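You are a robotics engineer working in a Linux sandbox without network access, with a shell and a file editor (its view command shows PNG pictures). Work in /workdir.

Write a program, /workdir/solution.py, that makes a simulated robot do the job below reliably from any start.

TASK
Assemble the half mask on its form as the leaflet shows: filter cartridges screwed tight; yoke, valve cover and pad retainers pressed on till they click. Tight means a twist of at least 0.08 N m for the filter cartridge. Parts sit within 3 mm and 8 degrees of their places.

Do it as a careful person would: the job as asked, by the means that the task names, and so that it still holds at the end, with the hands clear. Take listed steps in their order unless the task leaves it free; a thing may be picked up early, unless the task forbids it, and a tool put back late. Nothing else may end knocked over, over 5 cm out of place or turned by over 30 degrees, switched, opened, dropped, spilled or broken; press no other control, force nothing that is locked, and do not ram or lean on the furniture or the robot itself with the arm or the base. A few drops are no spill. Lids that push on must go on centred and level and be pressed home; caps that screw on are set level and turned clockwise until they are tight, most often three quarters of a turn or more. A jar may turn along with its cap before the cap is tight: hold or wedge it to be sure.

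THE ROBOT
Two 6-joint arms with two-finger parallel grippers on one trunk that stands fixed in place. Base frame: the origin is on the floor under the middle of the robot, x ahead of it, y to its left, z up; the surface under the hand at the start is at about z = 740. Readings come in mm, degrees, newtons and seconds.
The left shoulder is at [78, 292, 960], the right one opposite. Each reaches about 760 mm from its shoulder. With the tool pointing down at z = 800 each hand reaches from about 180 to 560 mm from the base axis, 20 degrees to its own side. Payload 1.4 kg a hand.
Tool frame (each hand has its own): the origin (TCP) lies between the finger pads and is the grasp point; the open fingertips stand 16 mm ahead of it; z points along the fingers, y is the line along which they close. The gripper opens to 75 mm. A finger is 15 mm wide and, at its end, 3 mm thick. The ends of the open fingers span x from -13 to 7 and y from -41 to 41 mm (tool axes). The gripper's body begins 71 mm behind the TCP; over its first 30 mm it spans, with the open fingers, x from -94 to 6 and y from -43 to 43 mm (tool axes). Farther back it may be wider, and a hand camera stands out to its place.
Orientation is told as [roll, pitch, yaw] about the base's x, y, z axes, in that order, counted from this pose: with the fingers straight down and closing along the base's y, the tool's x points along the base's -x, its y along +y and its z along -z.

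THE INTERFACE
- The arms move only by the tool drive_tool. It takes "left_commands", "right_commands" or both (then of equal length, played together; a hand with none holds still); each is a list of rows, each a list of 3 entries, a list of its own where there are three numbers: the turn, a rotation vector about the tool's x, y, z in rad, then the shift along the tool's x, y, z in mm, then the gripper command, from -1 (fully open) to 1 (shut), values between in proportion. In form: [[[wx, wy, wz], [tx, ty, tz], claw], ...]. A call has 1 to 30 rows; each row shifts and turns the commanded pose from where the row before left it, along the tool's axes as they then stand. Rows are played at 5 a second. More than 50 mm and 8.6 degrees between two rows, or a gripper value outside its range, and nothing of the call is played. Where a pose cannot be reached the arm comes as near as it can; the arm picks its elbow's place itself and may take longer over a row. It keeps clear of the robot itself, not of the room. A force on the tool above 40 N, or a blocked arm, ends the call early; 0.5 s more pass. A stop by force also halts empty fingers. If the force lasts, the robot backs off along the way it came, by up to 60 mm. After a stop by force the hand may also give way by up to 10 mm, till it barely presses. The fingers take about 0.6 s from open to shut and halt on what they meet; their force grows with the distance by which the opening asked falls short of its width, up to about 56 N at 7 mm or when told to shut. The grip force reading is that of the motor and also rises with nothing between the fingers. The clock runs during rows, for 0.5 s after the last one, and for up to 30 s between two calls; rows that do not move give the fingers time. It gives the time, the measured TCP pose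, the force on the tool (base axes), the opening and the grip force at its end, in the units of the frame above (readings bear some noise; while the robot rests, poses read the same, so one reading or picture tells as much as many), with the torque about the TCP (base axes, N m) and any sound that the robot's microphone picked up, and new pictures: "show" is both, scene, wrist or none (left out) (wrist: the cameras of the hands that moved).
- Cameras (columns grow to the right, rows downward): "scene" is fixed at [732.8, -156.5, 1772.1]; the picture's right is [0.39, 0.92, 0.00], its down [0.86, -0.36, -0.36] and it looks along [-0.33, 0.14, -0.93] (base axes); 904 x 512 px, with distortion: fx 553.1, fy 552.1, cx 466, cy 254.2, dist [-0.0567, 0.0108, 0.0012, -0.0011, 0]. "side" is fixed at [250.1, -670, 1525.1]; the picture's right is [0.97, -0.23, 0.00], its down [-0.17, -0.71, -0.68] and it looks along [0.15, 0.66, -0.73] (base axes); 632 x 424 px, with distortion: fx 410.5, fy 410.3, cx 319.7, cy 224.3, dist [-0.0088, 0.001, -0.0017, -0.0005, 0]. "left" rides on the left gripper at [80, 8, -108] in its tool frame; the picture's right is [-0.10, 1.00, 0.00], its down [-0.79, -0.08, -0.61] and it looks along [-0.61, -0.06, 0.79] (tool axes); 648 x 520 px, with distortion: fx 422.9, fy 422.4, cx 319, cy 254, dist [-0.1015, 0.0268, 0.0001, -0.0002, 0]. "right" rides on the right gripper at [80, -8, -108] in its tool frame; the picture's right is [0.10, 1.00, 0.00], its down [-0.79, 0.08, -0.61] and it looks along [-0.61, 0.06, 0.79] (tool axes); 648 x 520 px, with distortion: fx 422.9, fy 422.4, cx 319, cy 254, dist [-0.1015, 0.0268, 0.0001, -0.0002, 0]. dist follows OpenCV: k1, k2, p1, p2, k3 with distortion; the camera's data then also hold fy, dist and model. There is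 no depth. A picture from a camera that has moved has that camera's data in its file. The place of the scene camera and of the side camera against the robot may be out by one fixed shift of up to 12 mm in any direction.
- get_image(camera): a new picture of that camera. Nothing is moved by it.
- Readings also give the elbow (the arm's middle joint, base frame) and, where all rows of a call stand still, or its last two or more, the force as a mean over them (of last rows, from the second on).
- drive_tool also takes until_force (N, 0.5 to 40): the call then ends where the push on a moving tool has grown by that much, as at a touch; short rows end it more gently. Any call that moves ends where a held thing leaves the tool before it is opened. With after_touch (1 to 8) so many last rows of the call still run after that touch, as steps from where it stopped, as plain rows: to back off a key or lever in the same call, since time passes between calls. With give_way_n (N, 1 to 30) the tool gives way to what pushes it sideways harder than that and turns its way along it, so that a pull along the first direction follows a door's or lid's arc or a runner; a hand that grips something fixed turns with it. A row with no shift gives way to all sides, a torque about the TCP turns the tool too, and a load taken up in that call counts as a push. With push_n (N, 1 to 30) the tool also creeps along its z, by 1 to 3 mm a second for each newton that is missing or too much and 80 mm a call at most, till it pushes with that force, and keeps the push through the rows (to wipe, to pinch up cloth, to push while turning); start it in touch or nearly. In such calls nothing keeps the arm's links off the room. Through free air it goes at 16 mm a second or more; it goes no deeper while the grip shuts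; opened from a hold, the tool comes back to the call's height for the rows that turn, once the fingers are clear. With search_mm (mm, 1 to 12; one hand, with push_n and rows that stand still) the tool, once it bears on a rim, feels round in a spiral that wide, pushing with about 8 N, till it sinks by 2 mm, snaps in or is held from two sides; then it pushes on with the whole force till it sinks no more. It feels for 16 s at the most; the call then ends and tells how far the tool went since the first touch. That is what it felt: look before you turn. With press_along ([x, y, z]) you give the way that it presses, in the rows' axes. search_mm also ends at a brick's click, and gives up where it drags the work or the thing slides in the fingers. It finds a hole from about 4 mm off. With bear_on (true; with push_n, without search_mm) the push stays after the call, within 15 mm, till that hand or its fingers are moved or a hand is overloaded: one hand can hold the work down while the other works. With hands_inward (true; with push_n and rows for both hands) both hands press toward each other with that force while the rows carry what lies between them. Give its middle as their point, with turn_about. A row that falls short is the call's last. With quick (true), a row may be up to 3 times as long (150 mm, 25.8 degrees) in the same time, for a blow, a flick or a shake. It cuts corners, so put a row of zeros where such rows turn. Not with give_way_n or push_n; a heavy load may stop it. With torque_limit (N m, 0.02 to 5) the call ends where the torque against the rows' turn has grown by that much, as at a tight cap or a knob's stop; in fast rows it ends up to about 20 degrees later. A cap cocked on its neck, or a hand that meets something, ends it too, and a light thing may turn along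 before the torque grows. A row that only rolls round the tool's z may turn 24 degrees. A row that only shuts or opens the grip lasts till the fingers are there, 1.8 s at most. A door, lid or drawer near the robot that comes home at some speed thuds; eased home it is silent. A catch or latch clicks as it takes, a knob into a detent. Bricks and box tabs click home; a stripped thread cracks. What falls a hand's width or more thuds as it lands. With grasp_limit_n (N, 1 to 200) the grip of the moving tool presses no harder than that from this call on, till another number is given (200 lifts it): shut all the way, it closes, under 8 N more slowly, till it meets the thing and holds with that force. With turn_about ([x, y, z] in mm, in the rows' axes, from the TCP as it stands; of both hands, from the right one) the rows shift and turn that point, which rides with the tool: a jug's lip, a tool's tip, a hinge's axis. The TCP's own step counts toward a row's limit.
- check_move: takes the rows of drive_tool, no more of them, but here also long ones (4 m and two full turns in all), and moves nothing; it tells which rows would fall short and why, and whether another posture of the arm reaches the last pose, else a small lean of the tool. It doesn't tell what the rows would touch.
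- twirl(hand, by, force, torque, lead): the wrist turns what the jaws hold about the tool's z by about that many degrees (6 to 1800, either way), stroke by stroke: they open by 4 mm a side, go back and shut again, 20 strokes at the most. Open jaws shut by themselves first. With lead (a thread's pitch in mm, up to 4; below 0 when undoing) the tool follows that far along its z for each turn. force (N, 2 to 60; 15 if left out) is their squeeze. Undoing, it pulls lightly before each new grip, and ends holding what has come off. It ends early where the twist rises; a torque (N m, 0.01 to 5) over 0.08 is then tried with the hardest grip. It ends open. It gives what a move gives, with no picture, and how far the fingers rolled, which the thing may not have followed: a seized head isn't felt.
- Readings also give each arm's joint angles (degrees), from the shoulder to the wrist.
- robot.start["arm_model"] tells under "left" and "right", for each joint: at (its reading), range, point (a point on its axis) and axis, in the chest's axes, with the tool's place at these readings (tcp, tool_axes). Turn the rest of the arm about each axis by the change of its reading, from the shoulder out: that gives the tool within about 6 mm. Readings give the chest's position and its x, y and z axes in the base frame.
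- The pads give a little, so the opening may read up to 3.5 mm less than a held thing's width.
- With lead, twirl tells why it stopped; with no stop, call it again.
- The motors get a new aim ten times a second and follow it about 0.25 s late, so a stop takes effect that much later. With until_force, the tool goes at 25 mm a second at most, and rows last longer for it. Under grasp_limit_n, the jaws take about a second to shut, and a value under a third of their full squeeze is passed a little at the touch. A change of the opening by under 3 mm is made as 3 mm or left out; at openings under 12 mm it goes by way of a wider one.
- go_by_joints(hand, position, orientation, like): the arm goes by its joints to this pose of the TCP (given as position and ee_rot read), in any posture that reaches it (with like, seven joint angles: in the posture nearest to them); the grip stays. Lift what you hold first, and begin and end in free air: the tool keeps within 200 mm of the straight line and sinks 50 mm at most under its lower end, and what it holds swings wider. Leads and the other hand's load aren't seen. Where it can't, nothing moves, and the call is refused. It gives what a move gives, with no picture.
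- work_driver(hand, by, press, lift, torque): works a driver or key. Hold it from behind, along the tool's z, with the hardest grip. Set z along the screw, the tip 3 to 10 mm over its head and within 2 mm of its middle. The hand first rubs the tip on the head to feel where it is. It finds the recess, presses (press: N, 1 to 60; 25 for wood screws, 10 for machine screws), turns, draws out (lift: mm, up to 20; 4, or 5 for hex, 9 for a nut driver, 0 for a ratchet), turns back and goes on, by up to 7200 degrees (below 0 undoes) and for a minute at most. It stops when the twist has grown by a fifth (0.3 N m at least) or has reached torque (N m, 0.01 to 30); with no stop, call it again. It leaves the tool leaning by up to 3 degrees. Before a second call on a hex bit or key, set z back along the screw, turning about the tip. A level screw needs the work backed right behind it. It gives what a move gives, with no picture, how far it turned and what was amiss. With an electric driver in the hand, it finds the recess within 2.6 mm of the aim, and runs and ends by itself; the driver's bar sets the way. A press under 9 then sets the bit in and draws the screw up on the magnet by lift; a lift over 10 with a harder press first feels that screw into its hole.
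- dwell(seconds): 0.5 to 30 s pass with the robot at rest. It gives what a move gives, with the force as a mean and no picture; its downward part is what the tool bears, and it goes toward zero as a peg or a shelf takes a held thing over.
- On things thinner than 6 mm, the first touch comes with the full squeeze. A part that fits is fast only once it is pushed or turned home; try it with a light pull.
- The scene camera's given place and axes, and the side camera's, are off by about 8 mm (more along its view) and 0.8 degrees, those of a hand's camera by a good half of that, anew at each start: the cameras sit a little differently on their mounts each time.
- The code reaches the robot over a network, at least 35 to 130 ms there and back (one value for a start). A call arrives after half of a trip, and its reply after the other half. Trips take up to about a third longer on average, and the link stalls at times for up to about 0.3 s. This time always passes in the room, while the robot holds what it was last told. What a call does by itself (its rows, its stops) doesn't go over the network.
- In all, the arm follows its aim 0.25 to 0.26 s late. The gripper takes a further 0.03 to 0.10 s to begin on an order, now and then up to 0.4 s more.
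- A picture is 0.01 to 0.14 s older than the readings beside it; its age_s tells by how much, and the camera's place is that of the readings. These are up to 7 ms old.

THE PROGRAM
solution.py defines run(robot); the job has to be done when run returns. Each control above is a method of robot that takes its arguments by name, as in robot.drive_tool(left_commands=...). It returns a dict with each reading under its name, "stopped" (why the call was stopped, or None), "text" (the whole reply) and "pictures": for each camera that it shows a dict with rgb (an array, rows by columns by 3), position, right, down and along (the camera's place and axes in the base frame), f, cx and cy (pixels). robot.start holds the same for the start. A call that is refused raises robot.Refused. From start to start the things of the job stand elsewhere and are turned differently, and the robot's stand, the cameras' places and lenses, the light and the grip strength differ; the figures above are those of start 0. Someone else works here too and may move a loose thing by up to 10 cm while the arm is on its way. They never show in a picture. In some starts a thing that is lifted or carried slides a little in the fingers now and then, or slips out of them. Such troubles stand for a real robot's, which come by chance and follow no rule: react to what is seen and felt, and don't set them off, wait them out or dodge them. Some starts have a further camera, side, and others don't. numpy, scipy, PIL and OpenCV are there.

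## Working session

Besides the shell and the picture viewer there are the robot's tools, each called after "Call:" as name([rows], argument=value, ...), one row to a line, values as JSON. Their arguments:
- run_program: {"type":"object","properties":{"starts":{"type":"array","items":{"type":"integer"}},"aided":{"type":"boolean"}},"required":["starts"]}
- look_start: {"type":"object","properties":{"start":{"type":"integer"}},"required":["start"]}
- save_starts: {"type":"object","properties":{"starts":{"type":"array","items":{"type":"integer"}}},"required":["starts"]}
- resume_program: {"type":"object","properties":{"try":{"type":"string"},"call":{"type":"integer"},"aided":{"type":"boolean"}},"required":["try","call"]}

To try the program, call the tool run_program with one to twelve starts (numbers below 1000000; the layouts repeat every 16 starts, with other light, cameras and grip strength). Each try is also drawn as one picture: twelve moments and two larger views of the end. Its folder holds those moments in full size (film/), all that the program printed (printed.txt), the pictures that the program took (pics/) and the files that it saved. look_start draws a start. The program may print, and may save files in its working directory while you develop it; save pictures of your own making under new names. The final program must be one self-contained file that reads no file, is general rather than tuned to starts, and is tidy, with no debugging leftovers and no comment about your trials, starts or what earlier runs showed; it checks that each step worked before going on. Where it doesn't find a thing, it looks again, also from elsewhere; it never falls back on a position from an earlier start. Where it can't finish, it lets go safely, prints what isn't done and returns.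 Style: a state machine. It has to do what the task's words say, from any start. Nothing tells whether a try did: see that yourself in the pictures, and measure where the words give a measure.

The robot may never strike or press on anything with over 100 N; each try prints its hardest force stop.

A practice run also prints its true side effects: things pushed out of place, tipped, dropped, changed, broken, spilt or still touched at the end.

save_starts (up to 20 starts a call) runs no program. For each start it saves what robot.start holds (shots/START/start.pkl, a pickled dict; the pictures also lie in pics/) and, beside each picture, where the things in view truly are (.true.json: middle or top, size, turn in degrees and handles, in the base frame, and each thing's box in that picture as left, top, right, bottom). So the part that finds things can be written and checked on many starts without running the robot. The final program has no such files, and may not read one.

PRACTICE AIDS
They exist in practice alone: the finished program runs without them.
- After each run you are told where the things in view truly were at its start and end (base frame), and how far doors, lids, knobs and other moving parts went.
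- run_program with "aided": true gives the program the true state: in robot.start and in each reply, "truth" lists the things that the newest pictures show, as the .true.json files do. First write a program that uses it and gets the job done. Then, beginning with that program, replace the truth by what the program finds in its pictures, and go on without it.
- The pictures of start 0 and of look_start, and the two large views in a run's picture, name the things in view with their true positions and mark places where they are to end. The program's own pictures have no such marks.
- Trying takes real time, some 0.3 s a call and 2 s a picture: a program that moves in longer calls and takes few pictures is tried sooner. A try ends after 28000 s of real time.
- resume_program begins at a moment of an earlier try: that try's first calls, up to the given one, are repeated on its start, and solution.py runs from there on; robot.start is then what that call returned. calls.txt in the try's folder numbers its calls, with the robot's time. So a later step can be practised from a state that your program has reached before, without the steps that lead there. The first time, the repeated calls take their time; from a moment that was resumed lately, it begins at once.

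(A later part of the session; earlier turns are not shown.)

```bash
cd /workdir/dev; cat src/s90_job.py
```

```text
# ---------------------------------------------------------------- the job

def leaflet_seats(form):
    """The seats in the leaflet's order."""
    stand = Seat(FORM, None, (0, 0, 0), 0)
    stand.part = form
    mask = Seat(FACEPIECE, stand, (0, 0, PLATE[2]), 16, within=1.2)
    sides = [PORTS["left"], PORTS["right"]]
    cartridges = [Seat(CARTRIDGE, mask, (*port, 57.7), 9, rest=6, within=0.5, screwed=True) for port in sides]
    return [mask,
            Seat(YOKE, mask, (*LUG, 52), 10.1, rest=1.2, yaw=90, within=0.6, span=21, leans=tuple(range(-20, 21, 4))),
            Seat(OUTLET, mask, (*PORTS["chin"], 62.6), 4.1),
            *[Seat(INLET, mask, (*port, 62.6), 4.1) for port in sides],
            Seat(COVER, mask, (*PORTS["chin"], 58.4), 8.3, rest=1.2, span=10),
            *cartridges,
            *[Seat(PAD, cartridge, (0, 0, 32), 4, within=0.8) for cartridge in cartridges],
            *[Seat(RETAINER, cartridge, (0, 0, 31.8), 5, rest=1.2, span=10) for cartridge in cartridges]]


State = enum.Enum("State", "SURVEY CALIBRATE CHOOSE FETCH STAGE OFFER INSPECT PRESS SCREW RECOVER FINISH END")


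class Job:
    """The state machine. Each state is a method that gives the next state; a Trouble leads to RECOVER."""

    PATIENCE = 8

    def __init__(self, robot):
        self.robot = robot
        self.bench = Bench(robot, [FORM, LEAFLET, FACEPIECE, YOKE, OUTLET, INLET, INLET, COVER] + 2 * [CARTRIDGE, PAD, RETAINER])
        self.seats = leaflet_seats(self.bench.all(FORM)[0])
        self.state, self.calibrated = State.SURVEY, False
        self.arm, self.thing, self.carry, self.clicked = None, None, None, False

    @property
    def seat(self):
        return next((seat for seat in self.seats if not seat.done), None)

    def step(self):
        try:
            self.state = getattr(self, self.state.name.lower())()
        except (Trouble, self.robot.Refused) as trouble:
            print(f"{self.state.name}: {trouble}")
            if self.state is State.FINISH:
                self.state = State.END
            elif self.seat is None or self.seat.troubles >= self.PATIENCE:
                self.state = State.FINISH
            else:
                self.seat.troubles += 1
                self.state = State.RECOVER

    # ---- finding the parts

    def survey(self):
        self.bench.survey([kind for kind in (FORM, self.seat.kind) if not self.bench.all(kind, "fixed") or kind is not FORM])
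        if not self.bench.all(FORM, "fixed"):
            raise Trouble("the form is not to be seen")
        return State.CHOOSE if self.calibrated else State.CALIBRATE

    def calibrate(self):
        """Each hand looks at the form from several sides, which tells its camera's place and its joints' offsets."""
        bench, form = self.bench, self.bench.all(FORM)[0]
        for arm in bench.arms.values():
            found = 0
            for turn, distance in ((0, 290), (-35, 270), (35, 250)):
                view = bench.look_at(arm, raised(form.place, 20)[:3, 3], turn, distance)
                found += bool(view and form in bench.see_all(arm, view))
            if not found:
                raise Trouble("the form is not where it seemed to be")
        self.calibrated = True
        return State.CHOOSE

    def choose(self):
        seat = self.seat
        if seat is None:
            return State.FINISH
        if seat.part:
            return State.INSPECT
        plans = [(plan_carry(self.bench, thing, seat), thing) for thing in self.bench.all(seat.kind, "loose")]
        if not plans:
            raise Trouble(f"no {seat.kind.name} is to be seen")
        self.carry, self.thing = max(plans, key=lambda plan: plan[0].score)
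        if self.carry.score < -90:
            raise Trouble(f"the {seat.kind.name} is out of reach")
        self.arm = self.bench.use(self.carry.arm)
        return State.FETCH

    # ---- carrying

    def fetch(self):
        bench, arm, thing = self.bench, self.arm, self.thing
        kind, planned = thing.kind, thing.place
        grip, width, over = kind.grips[self.carry.grip], kind.widths[self.carry.grip], kind.height - kind.level
        arm.grip(opening(width))
        bench.approach(arm, thing.place @ grip, over + 45)
        if not bench.see_anew(arm, arm.view(), thing):
            bench.mirages.append((kind, thing.place[:3, 3]))
            thing.state = "missing"
            raise Trouble(f"the {kind.name} is not where it was")
        if np.any(np.greater(apart(planned, thing.place), 6)):
            return State.CHOOSE
        for height in (over + 8, 0, 0, 0, 0):
            if apart(arm.seen_tool(), thing.place @ grip)[0] < 1.5:
                break
            arm.settle(raised(thing.place @ grip, height), within=2.5 if height else 1.0, level=3.0 if height else 1.3, tries=4)
            thing.loosen(0.3)
            if not bench.see(arm, arm.view(), thing) and height:
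                raise Trouble(f"the {kind.name} is not where it was")
        if kind.ledge:
            arm.grip(width + 3)
            arm.move(raised(thing.place @ grip, -kind.ledge), speed=2, free=False)
        arm.take(thing, grip, width)
        arm.move(raised(arm.seen_tool(), 25), speed=8)
        bench.see_load(arm, arm.view())
        return State.OFFER if self.carry.spot is None else State.STAGE

    def stage(self):
        """Set the held part down on the table, where it can be gripped anew."""
        bench, arm, thing, spot = self.bench, self.arm, self.arm.load, self.carry.spot
        stance = plan_stance(bench, arm, spot, [])
        if stance is None:
            stance = plan_stance(bench, arm, spot, [], any_turn=True)
        if stance is None:
            raise Trouble(f"the {thing.kind.name} cannot be set down")
        bench.approach(arm, spot @ stance @ inv(arm.in_hand), 22)
        bench.see_load(arm, arm.view())
        arm.move(raised(spot, -5) @ stance @ inv(arm.in_hand), speed=3, free=False)
        place = arm.seen_tool() @ arm.in_hand
        arm.relax()
        arm.let_go(16)
        thing.stands(upright((*place[:2, 3], bench.room.table), yaw_of(place)), 2.5)
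        arm.move(raised(arm.seen_tool(), 28), speed=5)
        bench.see_anew(arm, arm.view(), thing)
        return State.CHOOSE

    def sight(self, sunk=False):
        """The held part's pose against its seat, both from one picture. A sunk part may be hidden, and so may the form."""
        bench, arm, seat = self.bench, self.arm, self.seat
        for _ in range(3):
            view = arm.view()
            base, load = bench.see(arm, view, seat.base.part), bench.see_load(arm, view)
            if (base or seat.base.kind is FORM) and (load or sunk):
                return inv(seat.place) @ arm.seen_tool() @ arm.in_hand
            seat.base.part.loosen(2, 0.5)
        raise Trouble(f"the {seat.kind.name} or its seat is not to be seen")

    def align(self, stance, height):
        """Bring the held part to rest right over its seat."""
        arm, seat = self.arm, self.seat
        for tries in range(9):
            arm.settle(raised(seat.place, height) @ stance @ inv(arm.in_hand), arm.in_hand[:3, 3], seat.within, 2.0)
            miss = self.sight()[:3, 3] - height * Z
            if np.hypot(*miss[:2]) < seat.within + 0.04 * tries and abs(miss[2]) < 2.8:
                return
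        raise Trouble(f"the {seat.kind.name} does not come to rest over its seat")

    def lower(self, stance):
        """Come down on the seat; tells whether the part went in. One that snaps on may feel for its way."""
        arm, seat = self.arm, self.seat
        sunk = min(seat.mouth - 2.0, seat.rest + 4 + 0.25 * lean_of(stance))
        arm.move(raised(seat.place, seat.rest - 2.5) @ stance @ inv(arm.in_hand), speed=3, free=False)
        lie = self.sight(sunk=True)
        if lie[2, 3] > sunk and seat.span:
            arm.feel_for_seat()
            lie = self.sight(sunk=True)
            if sunk < lie[2, 3] < seat.mouth - 2:
                arm.move(raised(arm.seen_tool(), seat.rest - lie[2, 3]), speed=2, free=False)
                lie = self.sight(sunk=True)
        return lie[2, 3] < sunk

    def offer(self):
        """Put the held part on its seat. A cartridge is let go just over its thread, which would else catch it with a jolt."""
        bench, arm, seat = self.bench, self.arm, self.seat
        stance = plan_stance(bench, arm, seat.place, [seat.base.part], seat.leans)
        if stance is None:
            raise Trouble(f"the {seat.kind.name} lies badly in the hand")
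        seat.base.part.loosen(0.5, 0.2)
        bench.approach(arm, seat.place @ stance @ inv(arm.in_hand), seat.mouth + 20)
        if seat.screwed:
            arm.grip(0, grasp_limit_n=10)
        self.sight()
        arm.heard = ""
        for _ in range(6):
            self.align(stance, seat.mouth + 5)
            if seat.screwed:
                break
            if self.lower(stance):
                break
            arm.move(raised(arm.seen_tool(), 12), speed=4)
        else:
            raise Trouble(f"the {seat.kind.name} does not go on")
        seat.part = arm.load
        if not seat.screwed:
            arm.relax()
        arm.let_go(5 if seat.screwed or seat.kind.softness else 11)
        seat.part.stands(raised(seat.place, seat.rest), 1, 2, "fixed")
        if seat.screwed:
            arm.grip(68)
        arm.move(raised(arm.seen_tool(), 25), speed=4)
        self.clicked = "snap" in arm.heard
        return State.INSPECT

    # ---- checking and fastening

    def measure(self, seat, arm, view):
        """A placed part's offset from its seat, both from one picture; None if either does not show."""
        seat.base.part.loosen(0.5, 0.2)
        seat.part.stands(raised(seat.place, seat.rest / 2), 1.5, 1 + seat.rest / 2, "fixed")
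        base, part = self.bench.see(arm, view, seat.base.part), self.bench.see(arm, view, seat.part)
        return inv(base.T @ seat.local) @ part.T if base and part else None

    def inspect(self):
        bench, arm, seat = self.bench, self.arm, self.seat
        for turn in (None, 0, 35, -35):
            view = arm.view() if turn is None else bench.look_at(arm, seat.place[:3, 3], turn, 210)
            lie = view and self.measure(seat, arm, view)
            if lie is not None and np.hypot(*lie[:2, 3]) < 2.5 and lie[2, 3] < seat.rest + 2.2:
                break
        else:
            seat.part.state, seat.part = "missing", None
            raise Trouble(f"the {seat.kind.name} is not on its seat")
        if seat.screwed or seat.span:
            return State.SCREW if seat.screwed else State.PRESS
        seat.done = True
        return State.CHOOSE

    def press(self):
        """Push with the fingertips, ever harder, till the part clicks."""
        bench, seat = self.bench, self.seat
        part, height = seat.part, seat.kind.height + seat.rest
        arm, axes = plan_push(bench, apply(seat.place, Z * height), seat.span, [part, seat.base.part],
                              yaw_of(seat.base.part.place) if seat.kind.period else None)
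        self.arm = bench.use(arm)

        def at(rise):
            return pose(apply(seat.place, Z * (height + rise)) - axes @ TIP, axes)

        arm.grip(seat.span)
        bench.approach(arm, at(0), 16)
        for _ in range(2):
            if not bench.see(arm, arm.view(), seat.base.part):
                raise Trouble(f"the seat of the {seat.kind.name} is not to be seen")
            arm.settle(at(5), TIP, 1.0, 2.5)
        arm.heard = ""
        arm.move(at(-1), speed=3, free=False)
        T, force, stop = at(-1), 0, None
        way = -Z + np.tan(5 * DEG) * unit((T[:3, 3] - waist(arm.hand)) * (1, 1, 0))
        for aim in (6, 10, 13, 16, 19, 22, 25, 30, 38):
            stop, force = arm.work([(T, way * f) for f in np.linspace(force, aim, 4)[1:]], TIP), aim
            if stop or "snap" in arm.heard or self.clicked and force > 12:
                break
        if not stop:
            arm.work([(T, way * f) for f in np.linspace(force, 0, 8)[1:]], TIP)
        arm.move(at(25))
        self.clicked |= "snap" in arm.heard
        lie = self.measure(seat, arm, arm.view())
        if not self.clicked or lie is None:
            raise Trouble(f"the {seat.kind.name} did not click home")
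        seat.done = True
        return State.CHOOSE

    def screw(self):
        """Turn a cartridge clockwise, stroke by stroke, till the twist stops the hand twice at the same place."""
        bench, seat = self.bench, self.seat
        part = seat.part
        arm, tilt, first, last = plan_strokes(bench, part)
        self.arm, home = bench.use(arm), part.kind.grip(0, 0, 0, tilt)
        point = apply(inv(home), 28 * Z)

        def at(azimuth):
            return upright(part.place[:3, 3], azimuth) @ home

        def stroke():
            start = yaw_of(arm.seen_tool() @ inv(home))
            arm.grip(0, grasp_limit_n=12)
            if abs(arm.width - part.kind.widths[0] + 1.5) > 5:
                raise Trouble("the fingers did not meet the cartridge")
            azimuths = start + (last - start) * eased(int(abs(last - start) / 3.6) + 1)
            arm.work([(at(start), -Z * force) for force in (2, 4)], point)
            stop = arm.work([(at(azimuth), -4 * Z) for azimuth in azimuths], point, torque_limit=0.25)
            end = yaw_of(arm.seen_tool() @ inv(home))
            if not stop:
                arm.work([(at(end), -Z * force) for force in (2, 0)], point)
            arm.grip(68)
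            arm.follow(joints_for(arm.hand, inv(arm.drift) @ np.array([at(a) for a in end + (first - end) * eased(int(abs(first - end) / 6) + 2)])))
            return start - end, stop

        arm.grip(68)
        bench.approach(arm, at(first), 28)
        turned_by, stops = 0.0, 0
        while stops < 2:
            lie = self.measure(seat, arm, arm.view())
            if lie is None or turned_by > 1300:
                raise Trouble("the cartridge does not draw down its thread")
            arm.settle(at(first), within=1.0, level=2.0, tries=3)
            angle, stop = stroke()
            turned_by, stops = turned_by + angle, (stops + 1 if angle < 25 else 1) if stop else 0
        arm.move(raised(arm.seen_tool(), 28), speed=6)
        lie = self.measure(seat, arm, arm.view())
        if lie is None or lie[2, 3] > 2:
            raise Trouble("the cartridge is stuck over its seat")
        seat.done = True
        return State.CHOOSE

    # ---- troubles and the end

    def recover(self):
        """Back off; a part that is still in the hand goes down on the table."""
        bench = self.bench
        for arm in bench.arms.values():
            if arm.load:
                bench.back_off(arm)
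                self.arm, self.carry = arm, Carry(spot=plan_spot(bench, arm))
                return State.STAGE
        if self.arm:
            self.arm.grip(min(75, self.arm.width + 12))
            bench.back_off(self.arm)
        return State.SURVEY

    def finish(self):
        for seat in self.seats:
            if not seat.done:
                print(f"Not done: the {seat.kind.name} is not fitted.")
        for arm in self.bench.arms.values():
            if arm.load:
                arm.let_go(12)
            self.bench.back_off(arm)
            self.bench.park(arm)
        return State.END


def run(robot):
    job = Job(robot)
    while job.state is not State.END:
        job.step()
```

```bash
cd /workdir/dev; cat src/s60_arm.py src/s70_bench.py
```

```text
# ---------------------------------------------------------------- moving an arm

class Trouble(Exception):
    """A step did not work out."""


def eased(n):
    """n shares from just above 0 up to 1, slow at both ends."""
    t = np.arange(1, n + 1) / n
    return t - 0.6 * np.sin(2 * np.pi * t) / (2 * np.pi)


def between(A, B, share):
    return pose(A[:3, 3] + share * (B[:3, 3] - A[:3, 3]), A[:3, :3] @ rot(share * rotvec(A[:3, :3].T @ B[:3, :3])))


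def apart(A, B):
    """Distance (mm) and angle (degrees) between two poses."""
    return np.linalg.norm(A[:3, 3] - B[:3, 3]), np.linalg.norm(rotvec(A[:3, :3].T @ B[:3, :3])) / DEG


def angles_of(T):
    """A tool's roll, pitch and yaw, as the robot tells them."""
    return Rotation.from_matrix(T[:3, :3] @ DOWN.T).as_euler("xyz", degrees=True).tolist()


class Arm:
    """One arm, moved in true poses: joint offsets and friction are made up for here."""

    FRICTION = np.array([0.17, 0.33, 0.17, 0.2, 0.2, 0.2])

    def __init__(self, robot, readings, room, hand):
        self.robot, self.readings, self.room, self.hand = robot, readings, room, hand
        self.aim, self.aim_doubt, self.claw = self.read, self.doubt(2.0, 0.3), -1.0
        self.mount, self.views = inv(self.read) @ Picture(robot.start["pictures"][hand]).pose, 1
        self.eye, self.eye_doubt = self.mount, spread(inv(self.mount), 0, 0, 5.0, 0.3)
        self.heard, self.drift, self.bias, self.settled = "", np.eye(4), np.zeros(6), 0
        self.load, self.held_width, self.shapes, self.in_hand, self.gripped = None, 0.0, [], np.eye(4), np.eye(4)

    def reading(self, name):
        return self.readings[f"{self.hand}_{name}"]

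    @property
    def read(self):
        return pose(self.reading("position"), Rotation.from_euler("xyz", self.reading("ee_rot"), degrees=True).as_matrix() @ DOWN)

    @property
    def q(self):
        """The true joint angles."""
        q = joints_for(self.hand, self.read)
        return q + self.room.joint_error(self.hand, q)

    @property
    def tool(self):
        return chain(self.hand, self.q)[0]

    @property
    def width(self):
        return self.reading("grip_width")

    def slack(self, poses):
        """Degrees from the nearest joint limit at each true pose."""
        return slack(joints_for(self.hand, poses) - self.room.state[Map.OFFSETS[self.hand]])

    def call(self, control, **arguments):
        reply = getattr(self.robot, control)(**arguments)
        self.readings.update(reply)
        self.heard += reply.get("heard") or ""
        if self.load and self.width < 0.6 * self.held_width:
            thing, self.load = self.load, None
            thing.state, self.aim, self.aim_doubt = "missing", self.read, self.doubt(10.0, 2.0)
            raise Trouble(f"the {thing.kind.name} slipped out of the fingers")
        return reply

    def play(self, aims, **options):
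        """Send aims (in the motors' own terms) as rows; gives the reason of an early stop, if any."""
        rows = []
        for aim in aims:
            distance, angle = apart(self.aim, aim)
            self.aim_doubt = self.aim_doubt + self.doubt(0.1 * np.sqrt(distance), 0.008 * np.sqrt(distance))
            count = int(max(distance / 48, angle / 8.3)) + 1
            for T in [between(self.aim, aim, (k + 1) / count) for k in range(count)]:
                step, self.aim = inv(self.aim) @ T, T
                rows.append([rotvec(step).tolist(), step[:3, 3].tolist(), float(self.claw)])
        for first in range(0, len(rows), 30):
            reply = self.call("drive_tool", **{self.hand + "_commands": rows[first:first + 30]}, **options)
            stop = reply["stopped"] or next((key for key in reply if "out of reach" in key), None)
            if stop:
                self.aim, self.aim_doubt = self.read, self.doubt(10.0, 2.0)
                return stop
        return None

    @staticmethod
    def doubt(shift, turn):
        return np.diag(np.repeat((turn * DEG, shift), 3) ** 2)

    def trim(self, q):
        """The motors' aim wanders off the sum of the rows: correct it by where the arm came to rest in free air."""
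        T, axes, points = chain(self.hand, q)
        play = np.c_[axes, np.cross(axes, T[:3, 3] - points)].T * DEG * (0.1, 0.13, 0.15, 0.15, 0.15, 0.2)
        weight = np.linalg.inv(self.aim_doubt + play @ play.T + self.doubt(0.45, 0.04))
        miss = difference(self.read, T)
        miss *= min(1.0, 6 / np.sqrt(miss @ weight @ miss + 1e-9))
        self.aim = stepped(self.aim, self.aim_doubt @ weight @ miss)
        self.aim_doubt = self.aim_doubt - self.aim_doubt @ weight @ self.aim_doubt

    def leads(self, q, force, point):
        """How far (degrees) the soft joints must be led for `point` (tool frame) to push with a force."""
        T, axes, points = chain(self.hand, q)
        return np.cross(axes, apply(T, point) - points) @ force / 1000 / STIFFNESS / DEG

    def bearing(self, q):
        """The joints' lead that bears the held thing's weight."""
        return self.leads(q, Z * self.load.kind.weight, self.in_hand[:3, 3]) if self.load else 0

    def motor_angles(self, q):
        return q - self.room.joint_error(self.hand, q - self.room.joint_error(self.hand, q))

    def motor_pose(self, angles):
        return chain(self.hand, np.clip(angles, LIMITS[:, 0] + 0.3, LIMITS[:, 1] - 0.3))[0]

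    def follow(self, path, pushes=None, free=True, **options):
        """Follow true joint angles. Each joint is led by its friction while it turns, by the load, and by `pushes` (degrees).
        In free air a last rocking of the aim, within the friction, brings each joint to its place from either side."""
        now, lead, aims = joints_for(self.hand, self.read), np.zeros(6), []
        for q, push in zip(path, np.zeros_like(path) if pushes is None else pushes):
            step = self.motor_angles(q) - now
            step[np.abs(step) < 0.02] = 0
            lead, now = np.where(step == 0, lead, np.sign(step) * self.FRICTION), now + step
            aims.append(now + lead + self.bearing(q) + push)
        aims += [now + self.bearing(q) + self.FRICTION * k for k in (1, 1, -1, -1, 0)] if free else [aims[-1]] * 2
        stop = self.play([self.motor_pose(aim) for aim in aims], **options)
        if free and not stop and slack(now) > 1:
            self.trim(now)
        return stop

    def work(self, steps, point, **options):
        """Go through (pose, force) steps, one a row, with `point` (tool frame) pushing by that force."""
        path = joints_for(self.hand, inv(self.drift) @ np.array([T for T, _ in steps]))
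        if np.isnan(path).any():
            raise Trouble("a pose is out of reach")
        return self.follow(path, [self.leads(q, force, point) for q, (_, force) in zip(path, steps)], free=False, **options)

    def seen_tool(self):
        """The tool's pose as corrected by the latest picture."""
        return self.drift @ self.tool

    def load_points(self):
        """Spheres round the held thing, in the tool frame."""
        if not self.load:
            return np.zeros((0, 4))
        x, y, length, breadth, radius, _ = self.load.kind.lumps[0]
        ring = [(x + (length + radius) * np.cos(a), y + (breadth + radius) * np.sin(a), 0) for a in np.arange(12) * np.pi / 6]
        return np.c_[apply(self.in_hand, ring), np.zeros(12)]

    def line(self, start, end, speed):
        """Joint angles along the straight way between two poses, about `speed` mm a row apart."""
        distance, angle = apart(start, end)
        return joints_for(self.hand, np.array([between(start, end, s) for s in eased(int(max(distance, 6 * angle) / speed * 1.3) + 1)]))

    def move(self, T, speed=15.0, **options):
        path = self.line(self.tool, inv(self.drift) @ T, speed)
        if np.isnan(path).any():
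            raise Trouble("a pose is out of reach")
        return self.follow(path, **options)

    def jump(self, T):
        """A short move in free air, given to the joints as an absolute aim; it repeats better than rows do."""
        q = joints_for(self.hand, inv(self.drift) @ T)
        if np.isnan(q).any():
            raise Trouble("a pose is out of reach")
        wanted = self.motor_angles(q)
        aim = self.motor_pose(wanted + np.tanh((wanted - joints_for(self.hand, self.read)) / 0.3) * self.FRICTION + self.bearing(q))
        sent = stepped(aim, self.bias)
        try:
            self.call("go_by_joints", hand=self.hand, position=sent[:3, 3].tolist(), orientation=angles_of(sent),
                      like=self.reading("joint angles"))
            self.aim, self.aim_doubt = aim, self.doubt(0.6, 0.1)
        except self.robot.Refused:
            self.move(T, speed=4)

    def settle(self, T, point=TIP, within=0.6, level=1.5, tries=8):
        """Come to rest at a pose from a little above, again and again till `point` (tool frame) is near enough to its place."""
        for _ in range(tries):
            self.jump(raised(T, 5))
            self.jump(T)
            self.settled += 1
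            self.bias -= difference(self.seen_tool(), T) / min(self.settled + 0.3, 4)
            miss = apply(self.seen_tool(), point) - apply(T, point)
            if np.hypot(*miss[:2]) < within and abs(miss[2]) < level:
                return True
        return False

    def grip(self, width, **options):
        """Set the opening (mm) without moving the arm."""
        self.claw = float(np.clip(1 - 2 * width / 75.5, -1, 1))
        for _ in range(3):
            if not self.play([self.aim] * 3, **options):
                break

    def relax(self):
        """Set the aim right where the arm is, so that it neither presses nor creeps."""
        now = joints_for(self.hand, self.read)
        self.play([self.motor_pose(now + self.bearing(now))])

    def feel_for_seat(self):
        """Let the held part, which bears on a rim, feel round for its way down."""
        self.play([self.aim] * 3, push_n=6, search_mm=3, press_along=(-Z @ self.seen_tool()[:3, :3]).tolist())
        self.aim, self.aim_doubt = self.read, self.doubt(10.0, 2.0)
        self.jump(self.seen_tool())

    def take(self, thing, grip, width):
        """Shut the fingers on a thing that stands between them."""
        kind, in_hand = thing.kind, inv(self.seen_tool()) @ thing.place
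        self.relax()
        self.grip(0, grasp_limit_n=kind.squeeze)
        if not (1 - kind.softness) * width - 5 < self.width < width + 4:
            raise Trouble(f"the fingers met the {kind.name} badly, at {self.width:.0f} mm")
        in_hand[1, 3] = inv(grip)[1, 3]
        self.load, self.held_width, self.in_hand, self.gripped, thing.state = thing, self.width, in_hand, in_hand, "held"
        self.shapes = [kind.shape.squashed(in_hand[1, :3], share) for share in np.arange(1, 0.999 - kind.softness, -0.025)]

    def let_go(self, play):
        """Open by `play` mm more than the held thing's own width."""
        width, self.load = self.width / (1 - self.load.kind.softness), None
        self.grip(width + play)

    def view(self):
        """A new picture from this hand. Its camera's place is steadier than the pose reading, and replaces it."""
        picture = Picture(self.call("get_image", camera=self.hand)["pictures"][self.hand])
        self.views += 1
        self.mount = stepped(self.mount, difference(inv(self.read) @ picture.pose, self.mount) / self.views)
        read = picture.pose @ inv(self.mount)
        self.readings.update({self.hand + "_position": read[:3, 3], self.hand + "_ee_rot": angles_of(read)})
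        picture.hand, picture.q = self.hand, joints_for(self.hand, read)
        if self.width > 60 and np.trace(self.eye_doubt[3:, 3:]) > 0.02:
            self.find_eye(picture)
        picture.mask_hand(self.eye, self.width)
        return picture

    def find_eye(self, picture):
        """Place the camera on the hand by the outline of the open fingers."""
        unknown = np.trace(self.eye_doubt[3:, 3:]) > 9
        fit = Fit(picture, fingers_shape(self.hand, self.width), inv(self.eye), self.eye_doubt,
                  search=56 * unknown, reaches=(20, 12, 7, 4, 3) if unknown else (4, 3))
        if fit.score > 0.7:
            self.eye, self.eye_doubt = inv(fit.T), fit.covariance
        return fit


# ---------------------------------------------------------------- looking, reaching and carrying

class Bench:
    """The two arms at the table, with everything that is known to stand on it."""

    STAND = (0, 0, 0, 168, 435, 0, 858)
    CRUISE = 82.0

    def __init__(self, robot, kinds):
        self.robot, self.room = robot, Map()
        readings = dict(robot.start)
        self.arms = {hand: Arm(robot, readings, self.room, hand) for hand in SIDE}
        self.things, self.clutter, self.mirages = [Thing(kind, self.room) for kind in kinds], None, []
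        self.extent = {hand: 420.0 for hand in SIDE}
        self.read_table(self.scene(robot.start))

    def all(self, kind, *states):
        return [thing for thing in self.things if thing.kind is kind and (thing.state in states or not states)]

    # ---- free space

    def wall(self, hand):
        """How far aside there may be a wall: wherever the table is not known to go on."""
        return max([self.extent[hand]] + [SIDE[hand] * t.place[1, 3] + 130 for t in self.things if t.standing])

    def lumps(self, without=()):
        walls = [(500, side * (self.wall(hand) + 175), 0, 900, 200, 0, 3000) for hand, side in SIDE.items()]
        return np.vstack([self.STAND, *walls] + (self.clutter or []) + [t.kind.lumps_at(t.place) for t in self.things if t.standing and t not in without])

    def room_for(self, arm, poses, width, without=(), load=None):
        """Clearance (mm) of the hand, and of what it holds, at each pose. The fingertips may come down to the table."""
        points = hand_points(arm.hand, width)
        spheres = carried(poses, points if load is None else np.vstack([points, load]))
        lumps = self.lumps(without)
        middle, size = poses[:, :2, 3].mean(0), np.ptp(poses[:, :2, 3], axis=0).max() + 260
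        near = np.hypot(*(lumps[:, :2] - middle).T) < size + np.hypot(*lumps[:, 3:5].T) + lumps[:, 5]
        lumps = np.vstack([self.STAND, lumps[near]])
        gaps = np.concatenate([clearances(part, lumps).min(-1) for part in np.array_split(spheres, len(poses) // 60 + 1)])
        upper = points[:, 2] < -30
        return np.minimum(gaps, (spheres[:, :len(points)][:, upper, 2] - points[upper, 3]).min(-1) - self.room.table)

    def comfort(self, arm, poses, width, without=(), rise=30.0):
        """How well an arm takes each pose and comes down to it; below zero where it cannot."""
        above = poses.copy()
        above[:, 2, 3] += rise
        free = np.minimum(arm.slack(poses), arm.slack(above) + 1.5) - 2
        score, fit = np.full(len(poses), -99.0), free > 0
        if fit.any():
            gap = np.minimum(self.room_for(arm, poses[fit], width, without), self.room_for(arm, above[fit], width, without)) - 3
            least, roll = np.minimum(free[fit], gap * 1.5), joints_for(arm.hand, poses[fit])[:, 5]
            score[fit] = np.where(least > 0, 1 + 14 * np.tanh(least / 14) + 4 * np.exp(-(roll / 60) ** 2), -99)
        return score

    def travel(self, arm, T, without=(), speed=40.0):
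        """Go to a pose by rising, swinging over at a safe height and coming down."""
        start, load = arm.tool, arm.load_points()
        points = np.vstack([hand_points(arm.hand, arm.width), load])

        def via(end, height, inward):
            spheres = carried(end, points)
            lift = Z * max(0.0, self.room.table + height - (spheres[:, 2] - spheres[:, 3]).min())
            out = unit((end[:3, 3] - waist(arm.hand)) * (1, 1, 0))
            options = [turned(moved(end, lift - out * inward), np.cross(out, Z) * lean * DEG, end[:3, 3] + lift) for lean in (0, 15, 30)]
            options += [moved(end, lift - out * back) for back in (15, 30, 60, 100)]
            return next((V for V in options if arm.slack(V) > 0.5), None)

        best = (-np.inf, None)
        for height, inward in itertools.product((self.CRUISE, 125, 160, 200), (0, -40, 50)):
            first, last = via(start, height, inward), via(T, height, inward)
            if first is None or last is None:
                continue
            qa, qb = joints_for(arm.hand, first), joints_for(arm.hand, last)
            over = qa + (qb - qa) * eased(int(max(apart(first, last)[0], 5 * np.abs(qb - qa).max()) / speed * 1.3) + 1)[:, None]
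            up = arm.line(start, first, 25)
            path = np.vstack([up, over, arm.line(last, T, 25)])
            if np.isnan(path).any():
                continue
            poses = np.array([chain(arm.hand, q)[0] for q in path])
            if arm.slack(poses).min() < min(0, arm.slack(start) - 1, arm.slack(T) - 1):
                continue
            ends = self.room_for(arm, np.array([start, T]), arm.width, without, load)
            wanted = np.min([gap - 2 + 0.15 * np.linalg.norm(poses[:, :3, 3] - end[:3, 3], axis=1) for gap, end in zip(ends, (start, T))], 0)
            spheres = carried(poses[len(up):][:len(over)], points)
            margin = min((self.room_for(arm, poses, arm.width, without, load) - np.minimum(wanted, 22)).min(),
                         (spheres[..., 2] - spheres[..., 3]).min() - self.room.table - self.CRUISE + 10)
            best = max(best, (margin, path), key=lambda option: option[0])
            if margin >= 0:
                break
        if best[0] < -8:
            raise Trouble("there is no free way")
        arm.drift, arm.settled = np.eye(4), 0
        stop = arm.follow(best[1])
        if stop:
            raise Trouble(f"the arm was stopped: {stop}")

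    def approach(self, arm, T, height):
        """Travel to a height over a pose, or as near to that height as the arm reaches."""
        heights = [h for h in np.linspace(height, min(height, 20), 8) if arm.slack(raised(T, h)) > 0.5]
        if not heights:
            raise Trouble("a pose is out of reach")
        self.travel(arm, raised(T, heights[0]))

    def back_off(self, arm):
        """Rise from whatever the hand may touch."""
        arm.drift = np.eye(4)
        heights = [h for h in (30, 20, 10) if arm.slack(raised(arm.tool, h)) > 0]
        if heights and arm.tool[2, 3] < self.room.table + 150:
            arm.move(raised(arm.tool, heights[0]), speed=6)

    def park(self, arm, aside=390):
        T = pose((225, min(aside, self.wall(arm.hand) - 125) * SIDE[arm.hand], 960), leaning(0, 5))
        if apart(arm.tool, T)[0] > 25:
            self.travel(arm, T)

    def use(self, arm):
        """An arm, with the other one out of its way."""
        self.park(next(other for other in self.arms.values() if other is not arm))
        return arm

    def nearest_arm(self, point):
        return self.arms["left" if point[1] > 0 else "right"]

    def look_at(self, arm, point, turn=0.0, distance=300.0):
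        """Bring a hand's camera to face a point from about that far, and take a picture; None if it cannot."""
        bearing = bearing_of(point - waist(arm.hand))
        options = [(leaning(bearing + turn * k, tilt), distance * far) for far in (1, 1.2, 1.5) for k in (1, 0.5, 0) for tilt in (5, 15, 25, -10, -25)]
        poses = np.array([pose(point - R @ (arm.eye[:3, 3] + far * np.array([-0.45, 0, 0.89])), R) for R, far in options])
        usable = (arm.slack(poses) > 6) & (self.room_for(arm, poses, 75) > 25) & (poses[:, 2, 3] > self.room.table + 95)
        if not usable.any():
            return None
        self.use(arm).grip(75)
        self.travel(arm, poses[usable.argmax()])
        return arm.view()

    # ---- sight

    def hiders(self, view, arm, thing, T):
        """Other things that may stand between the camera and a thing at T (camera frame)."""
        back = inv(arm.seen_tool() @ view.tool)
        others = [(t.kind, back @ t.place) for t in self.things if t is not thing and t.standing and t.kind.shape.solids]
        if arm.load and arm.load is not thing:
            others.append((arm.load.kind, inv(view.tool) @ arm.in_hand))

        def in_the_way(kind, place):
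            (a, ra), (b, rb) = [(apply(P, Z * k.height / 2), np.hypot(k.radius, k.height / 2)) for k, P in ((kind, place), (thing.kind, T))]
            da, db = np.linalg.norm(a), np.linalg.norm(b)
            return da - ra < db + rb and np.arccos(np.clip(a @ b / da / db, -1, 1)) < ra / da + rb / db

        return [(kind.shape, place) for kind, place in others if in_the_way(kind, place)]

    def fit(self, arm, view, thing, turn=0.0):
        """Fit a standing thing in a hand's picture, near where the map has it."""
        T, S, _ = self.room.predict(view, thing.slot)
        search = int(np.clip(3 * np.sqrt(S[3, 3] + S[4, 4]) * view.focal[0] / max(T[2, 3], 60), 6, 70))
        hiders, fits = self.hiders(view, arm, thing, T), []
        for reaches in ((7, 4, 3), (22, 16, 11, 7, 4, 3))[:1 + (search > 25)]:
            fits.append(Fit(view, thing.kind.shape, T @ upright((0, 0, 0), turn), S, search, hiders, reaches=reaches))
            if fits[0].score > 0.82:
                break
        return max(fits, key=lambda fit: fit.score)

    def see(self, arm, view, thing):
        """A good fit of a standing thing, which also corrects the map and the arm's drift; else None."""
        fit = self.fit(arm, view, thing)
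        if fit.score < (0.42 if thing.state == "fixed" and thing.kind.radius > 25 else 0.55) or fit.count < 20 or fit.surprise > 6:
            return None
        self.room.learn(view, thing.slot, fit)
        arm.drift = thing.place @ inv(fit.T) @ inv(self.room.camera(view))
        return fit

    def see_anew(self, arm, view, thing):
        """See a loose thing that may have been shifted a little, or whose turn may have been misjudged."""
        thing.loosen(4)
        if thing.kind.period and self.fit(arm, view, thing).score < 0.62:
            place = thing.place
            thing.stands(place, 10)
            scores = {}
            for turn in sorted(np.arange(-thing.kind.period / 2, thing.kind.period / 2, 15), key=lambda turn: (abs(wrap(turn, 90)) > 20, abs(turn))):
                scores[turn] = self.fit(arm, view, thing, turn).score
                if scores[turn] > 0.68:
                    break
            thing.stands(place @ upright((0, 0, 0), max(scores, key=scores.get)), 10)
        return self.see(arm, view, thing)

    def see_all(self, arm, view):
        """See whatever stands well inside a picture, the largest first; gives the things that were seen."""
        found = []
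        for thing in sorted((t for t in self.things if t.standing and t.kind is not LEAFLET), key=lambda t: -t.kind.radius):
            seen = apply(inv(self.room.camera(view)) @ thing.place, circle(0.7 * thing.kind.radius, 0))
            if view.shows(seen).mean() > 0.7 and seen[:, 2].mean() < 450 and self.see(arm, view, thing):
                found.append(thing)
        return found

    def see_load(self, arm, view):
        """Fit the held thing, which tells how it lies in the hand. A slip makes for a wider search."""
        kind, back = arm.load.kind, inv(view.tool)
        hiders, best = self.hiders(view, arm, arm.load, back @ arm.in_hand), None
        for guess, shift, turn in ((arm.gripped, 0.7, 2), (arm.in_hand, 2, 5), (arm.in_hand, 5, 10)):
            T = back @ guess
            S = spread(T, shift, np.multiply((1, 1, bool(kind.period)), turn))
            fits = [Fit(view, shape, T, S, int(7 * shift), hiders, back @ arm.in_hand, (7, 4, 3) if shift < 1 else (12, 8, 5, 3)) for shape in arm.shapes]
            fit, shape = max(zip(fits, arm.shapes), key=lambda pair: pair[0].score)
            if fit.count >= 15 and fit.score > (best.score + 0.06 if best else 0.5):
                best, arm.shapes = fit, [shape]
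                if shift > 1:
                    arm.gripped = view.tool @ fit.T
            if best and best.score > 0.62 and best.surprise < 3:
                break
        if best:
            arm.in_hand = view.tool @ best.T
        return best

    # ---- finding

    def scene(self, reply):
        """The scene camera's picture in a reply, with the arms marked."""
        picture = Picture(reply["pictures"]["scene"])
        picture.pose = stepped(picture.pose, self.room.state[Map.SCENE])
        for arm in self.arms.values():
            picture.mask_balls(arm_balls(arm.hand, arm.q, arm.width))
        return picture

    def read_table(self, picture):
        survey = Survey(picture, self.room.table)
        self.extent = {hand: max(far, self.extent[hand]) for hand, far in survey.extent().items()}
        return survey

    def pictures(self):
        """Ever more pictures of the table: the scene camera's with the arms here and there, then the hands'."""
        for aside in (390, 170):
            for arm in self.arms.values():
                self.park(arm, aside)
            yield self.scene(self.robot.get_image(camera="scene"))
        for y, x in itertools.product((420, 140, -140, -420), (360, 620)):
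            view = self.look_at(self.nearest_arm((x, y)), np.array([x, y, self.room.table]), distance=380)
            if view:
                view.pose = self.room.camera(view)
                yield view

    def survey(self, needed):
        """Find the things that are not fixed yet; look on from elsewhere while one of the `needed` kinds is short."""
        sought, sightings, first = [t for t in self.things if t.state in ("missing", "loose")], [], None
        kinds = list(dict.fromkeys(t.kind for t in sought))
        for count, picture in enumerate(self.pictures()):
            survey = self.read_table(picture)
            sightings = distinct(sightings + [s for s in survey.find(kinds) if self.believable(s)])
            first = first or survey
            sure = [s.kind for s in sightings if s.score > (0.45, 0.3, 0.25)[min(count, 2)]]
            if all(sure.count(kind) >= sum(t.kind is kind for t in sought) for kind in (kinds if count == 0 else needed)):
                break
        for kind in kinds:
            things = [t for t in sought if t.kind is kind]
            self.assign(things, [s for s in sightings if s.kind is kind][:len(things)])
        if self.clutter is None:
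            self.clutter = first.clutter([t for t in self.things if t.standing])

    def believable(self, sighting):
        at = sighting.place[:3, 3]
        fixtures = [t for t in self.things if t.state == "fixed" and t.kind in (FORM, LEAFLET)]
        return not any(covers(t.kind, t.place, at) for t in fixtures) and \
            sum(kind is sighting.kind and np.linalg.norm(spot - at) < 25 for kind, spot in self.mirages) < 2

    def assign(self, things, sightings):
        """Things that are sighted where the map has them stay; the others take the remaining sightings."""
        for thing in list(things):
            same = [s for s in sightings if thing.standing and apart(s.place, thing.place)[0] < 12]
            if same:
                things.remove(thing)
                sightings.remove(same[0])
        for thing, sighting in itertools.zip_longest(things, sightings):
            if sighting is None:
                thing.state = "missing"
            else:
                by_hand = sighting.picture.tool is not None
                thing.stands(sighting.place, 12 if by_hand else 4, state="fixed" if thing.kind in (FORM, LEAFLET) else "loose")
                if not by_hand:
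                    self.room.tie_to_scene(thing.slot, sighting.picture.pose)
```

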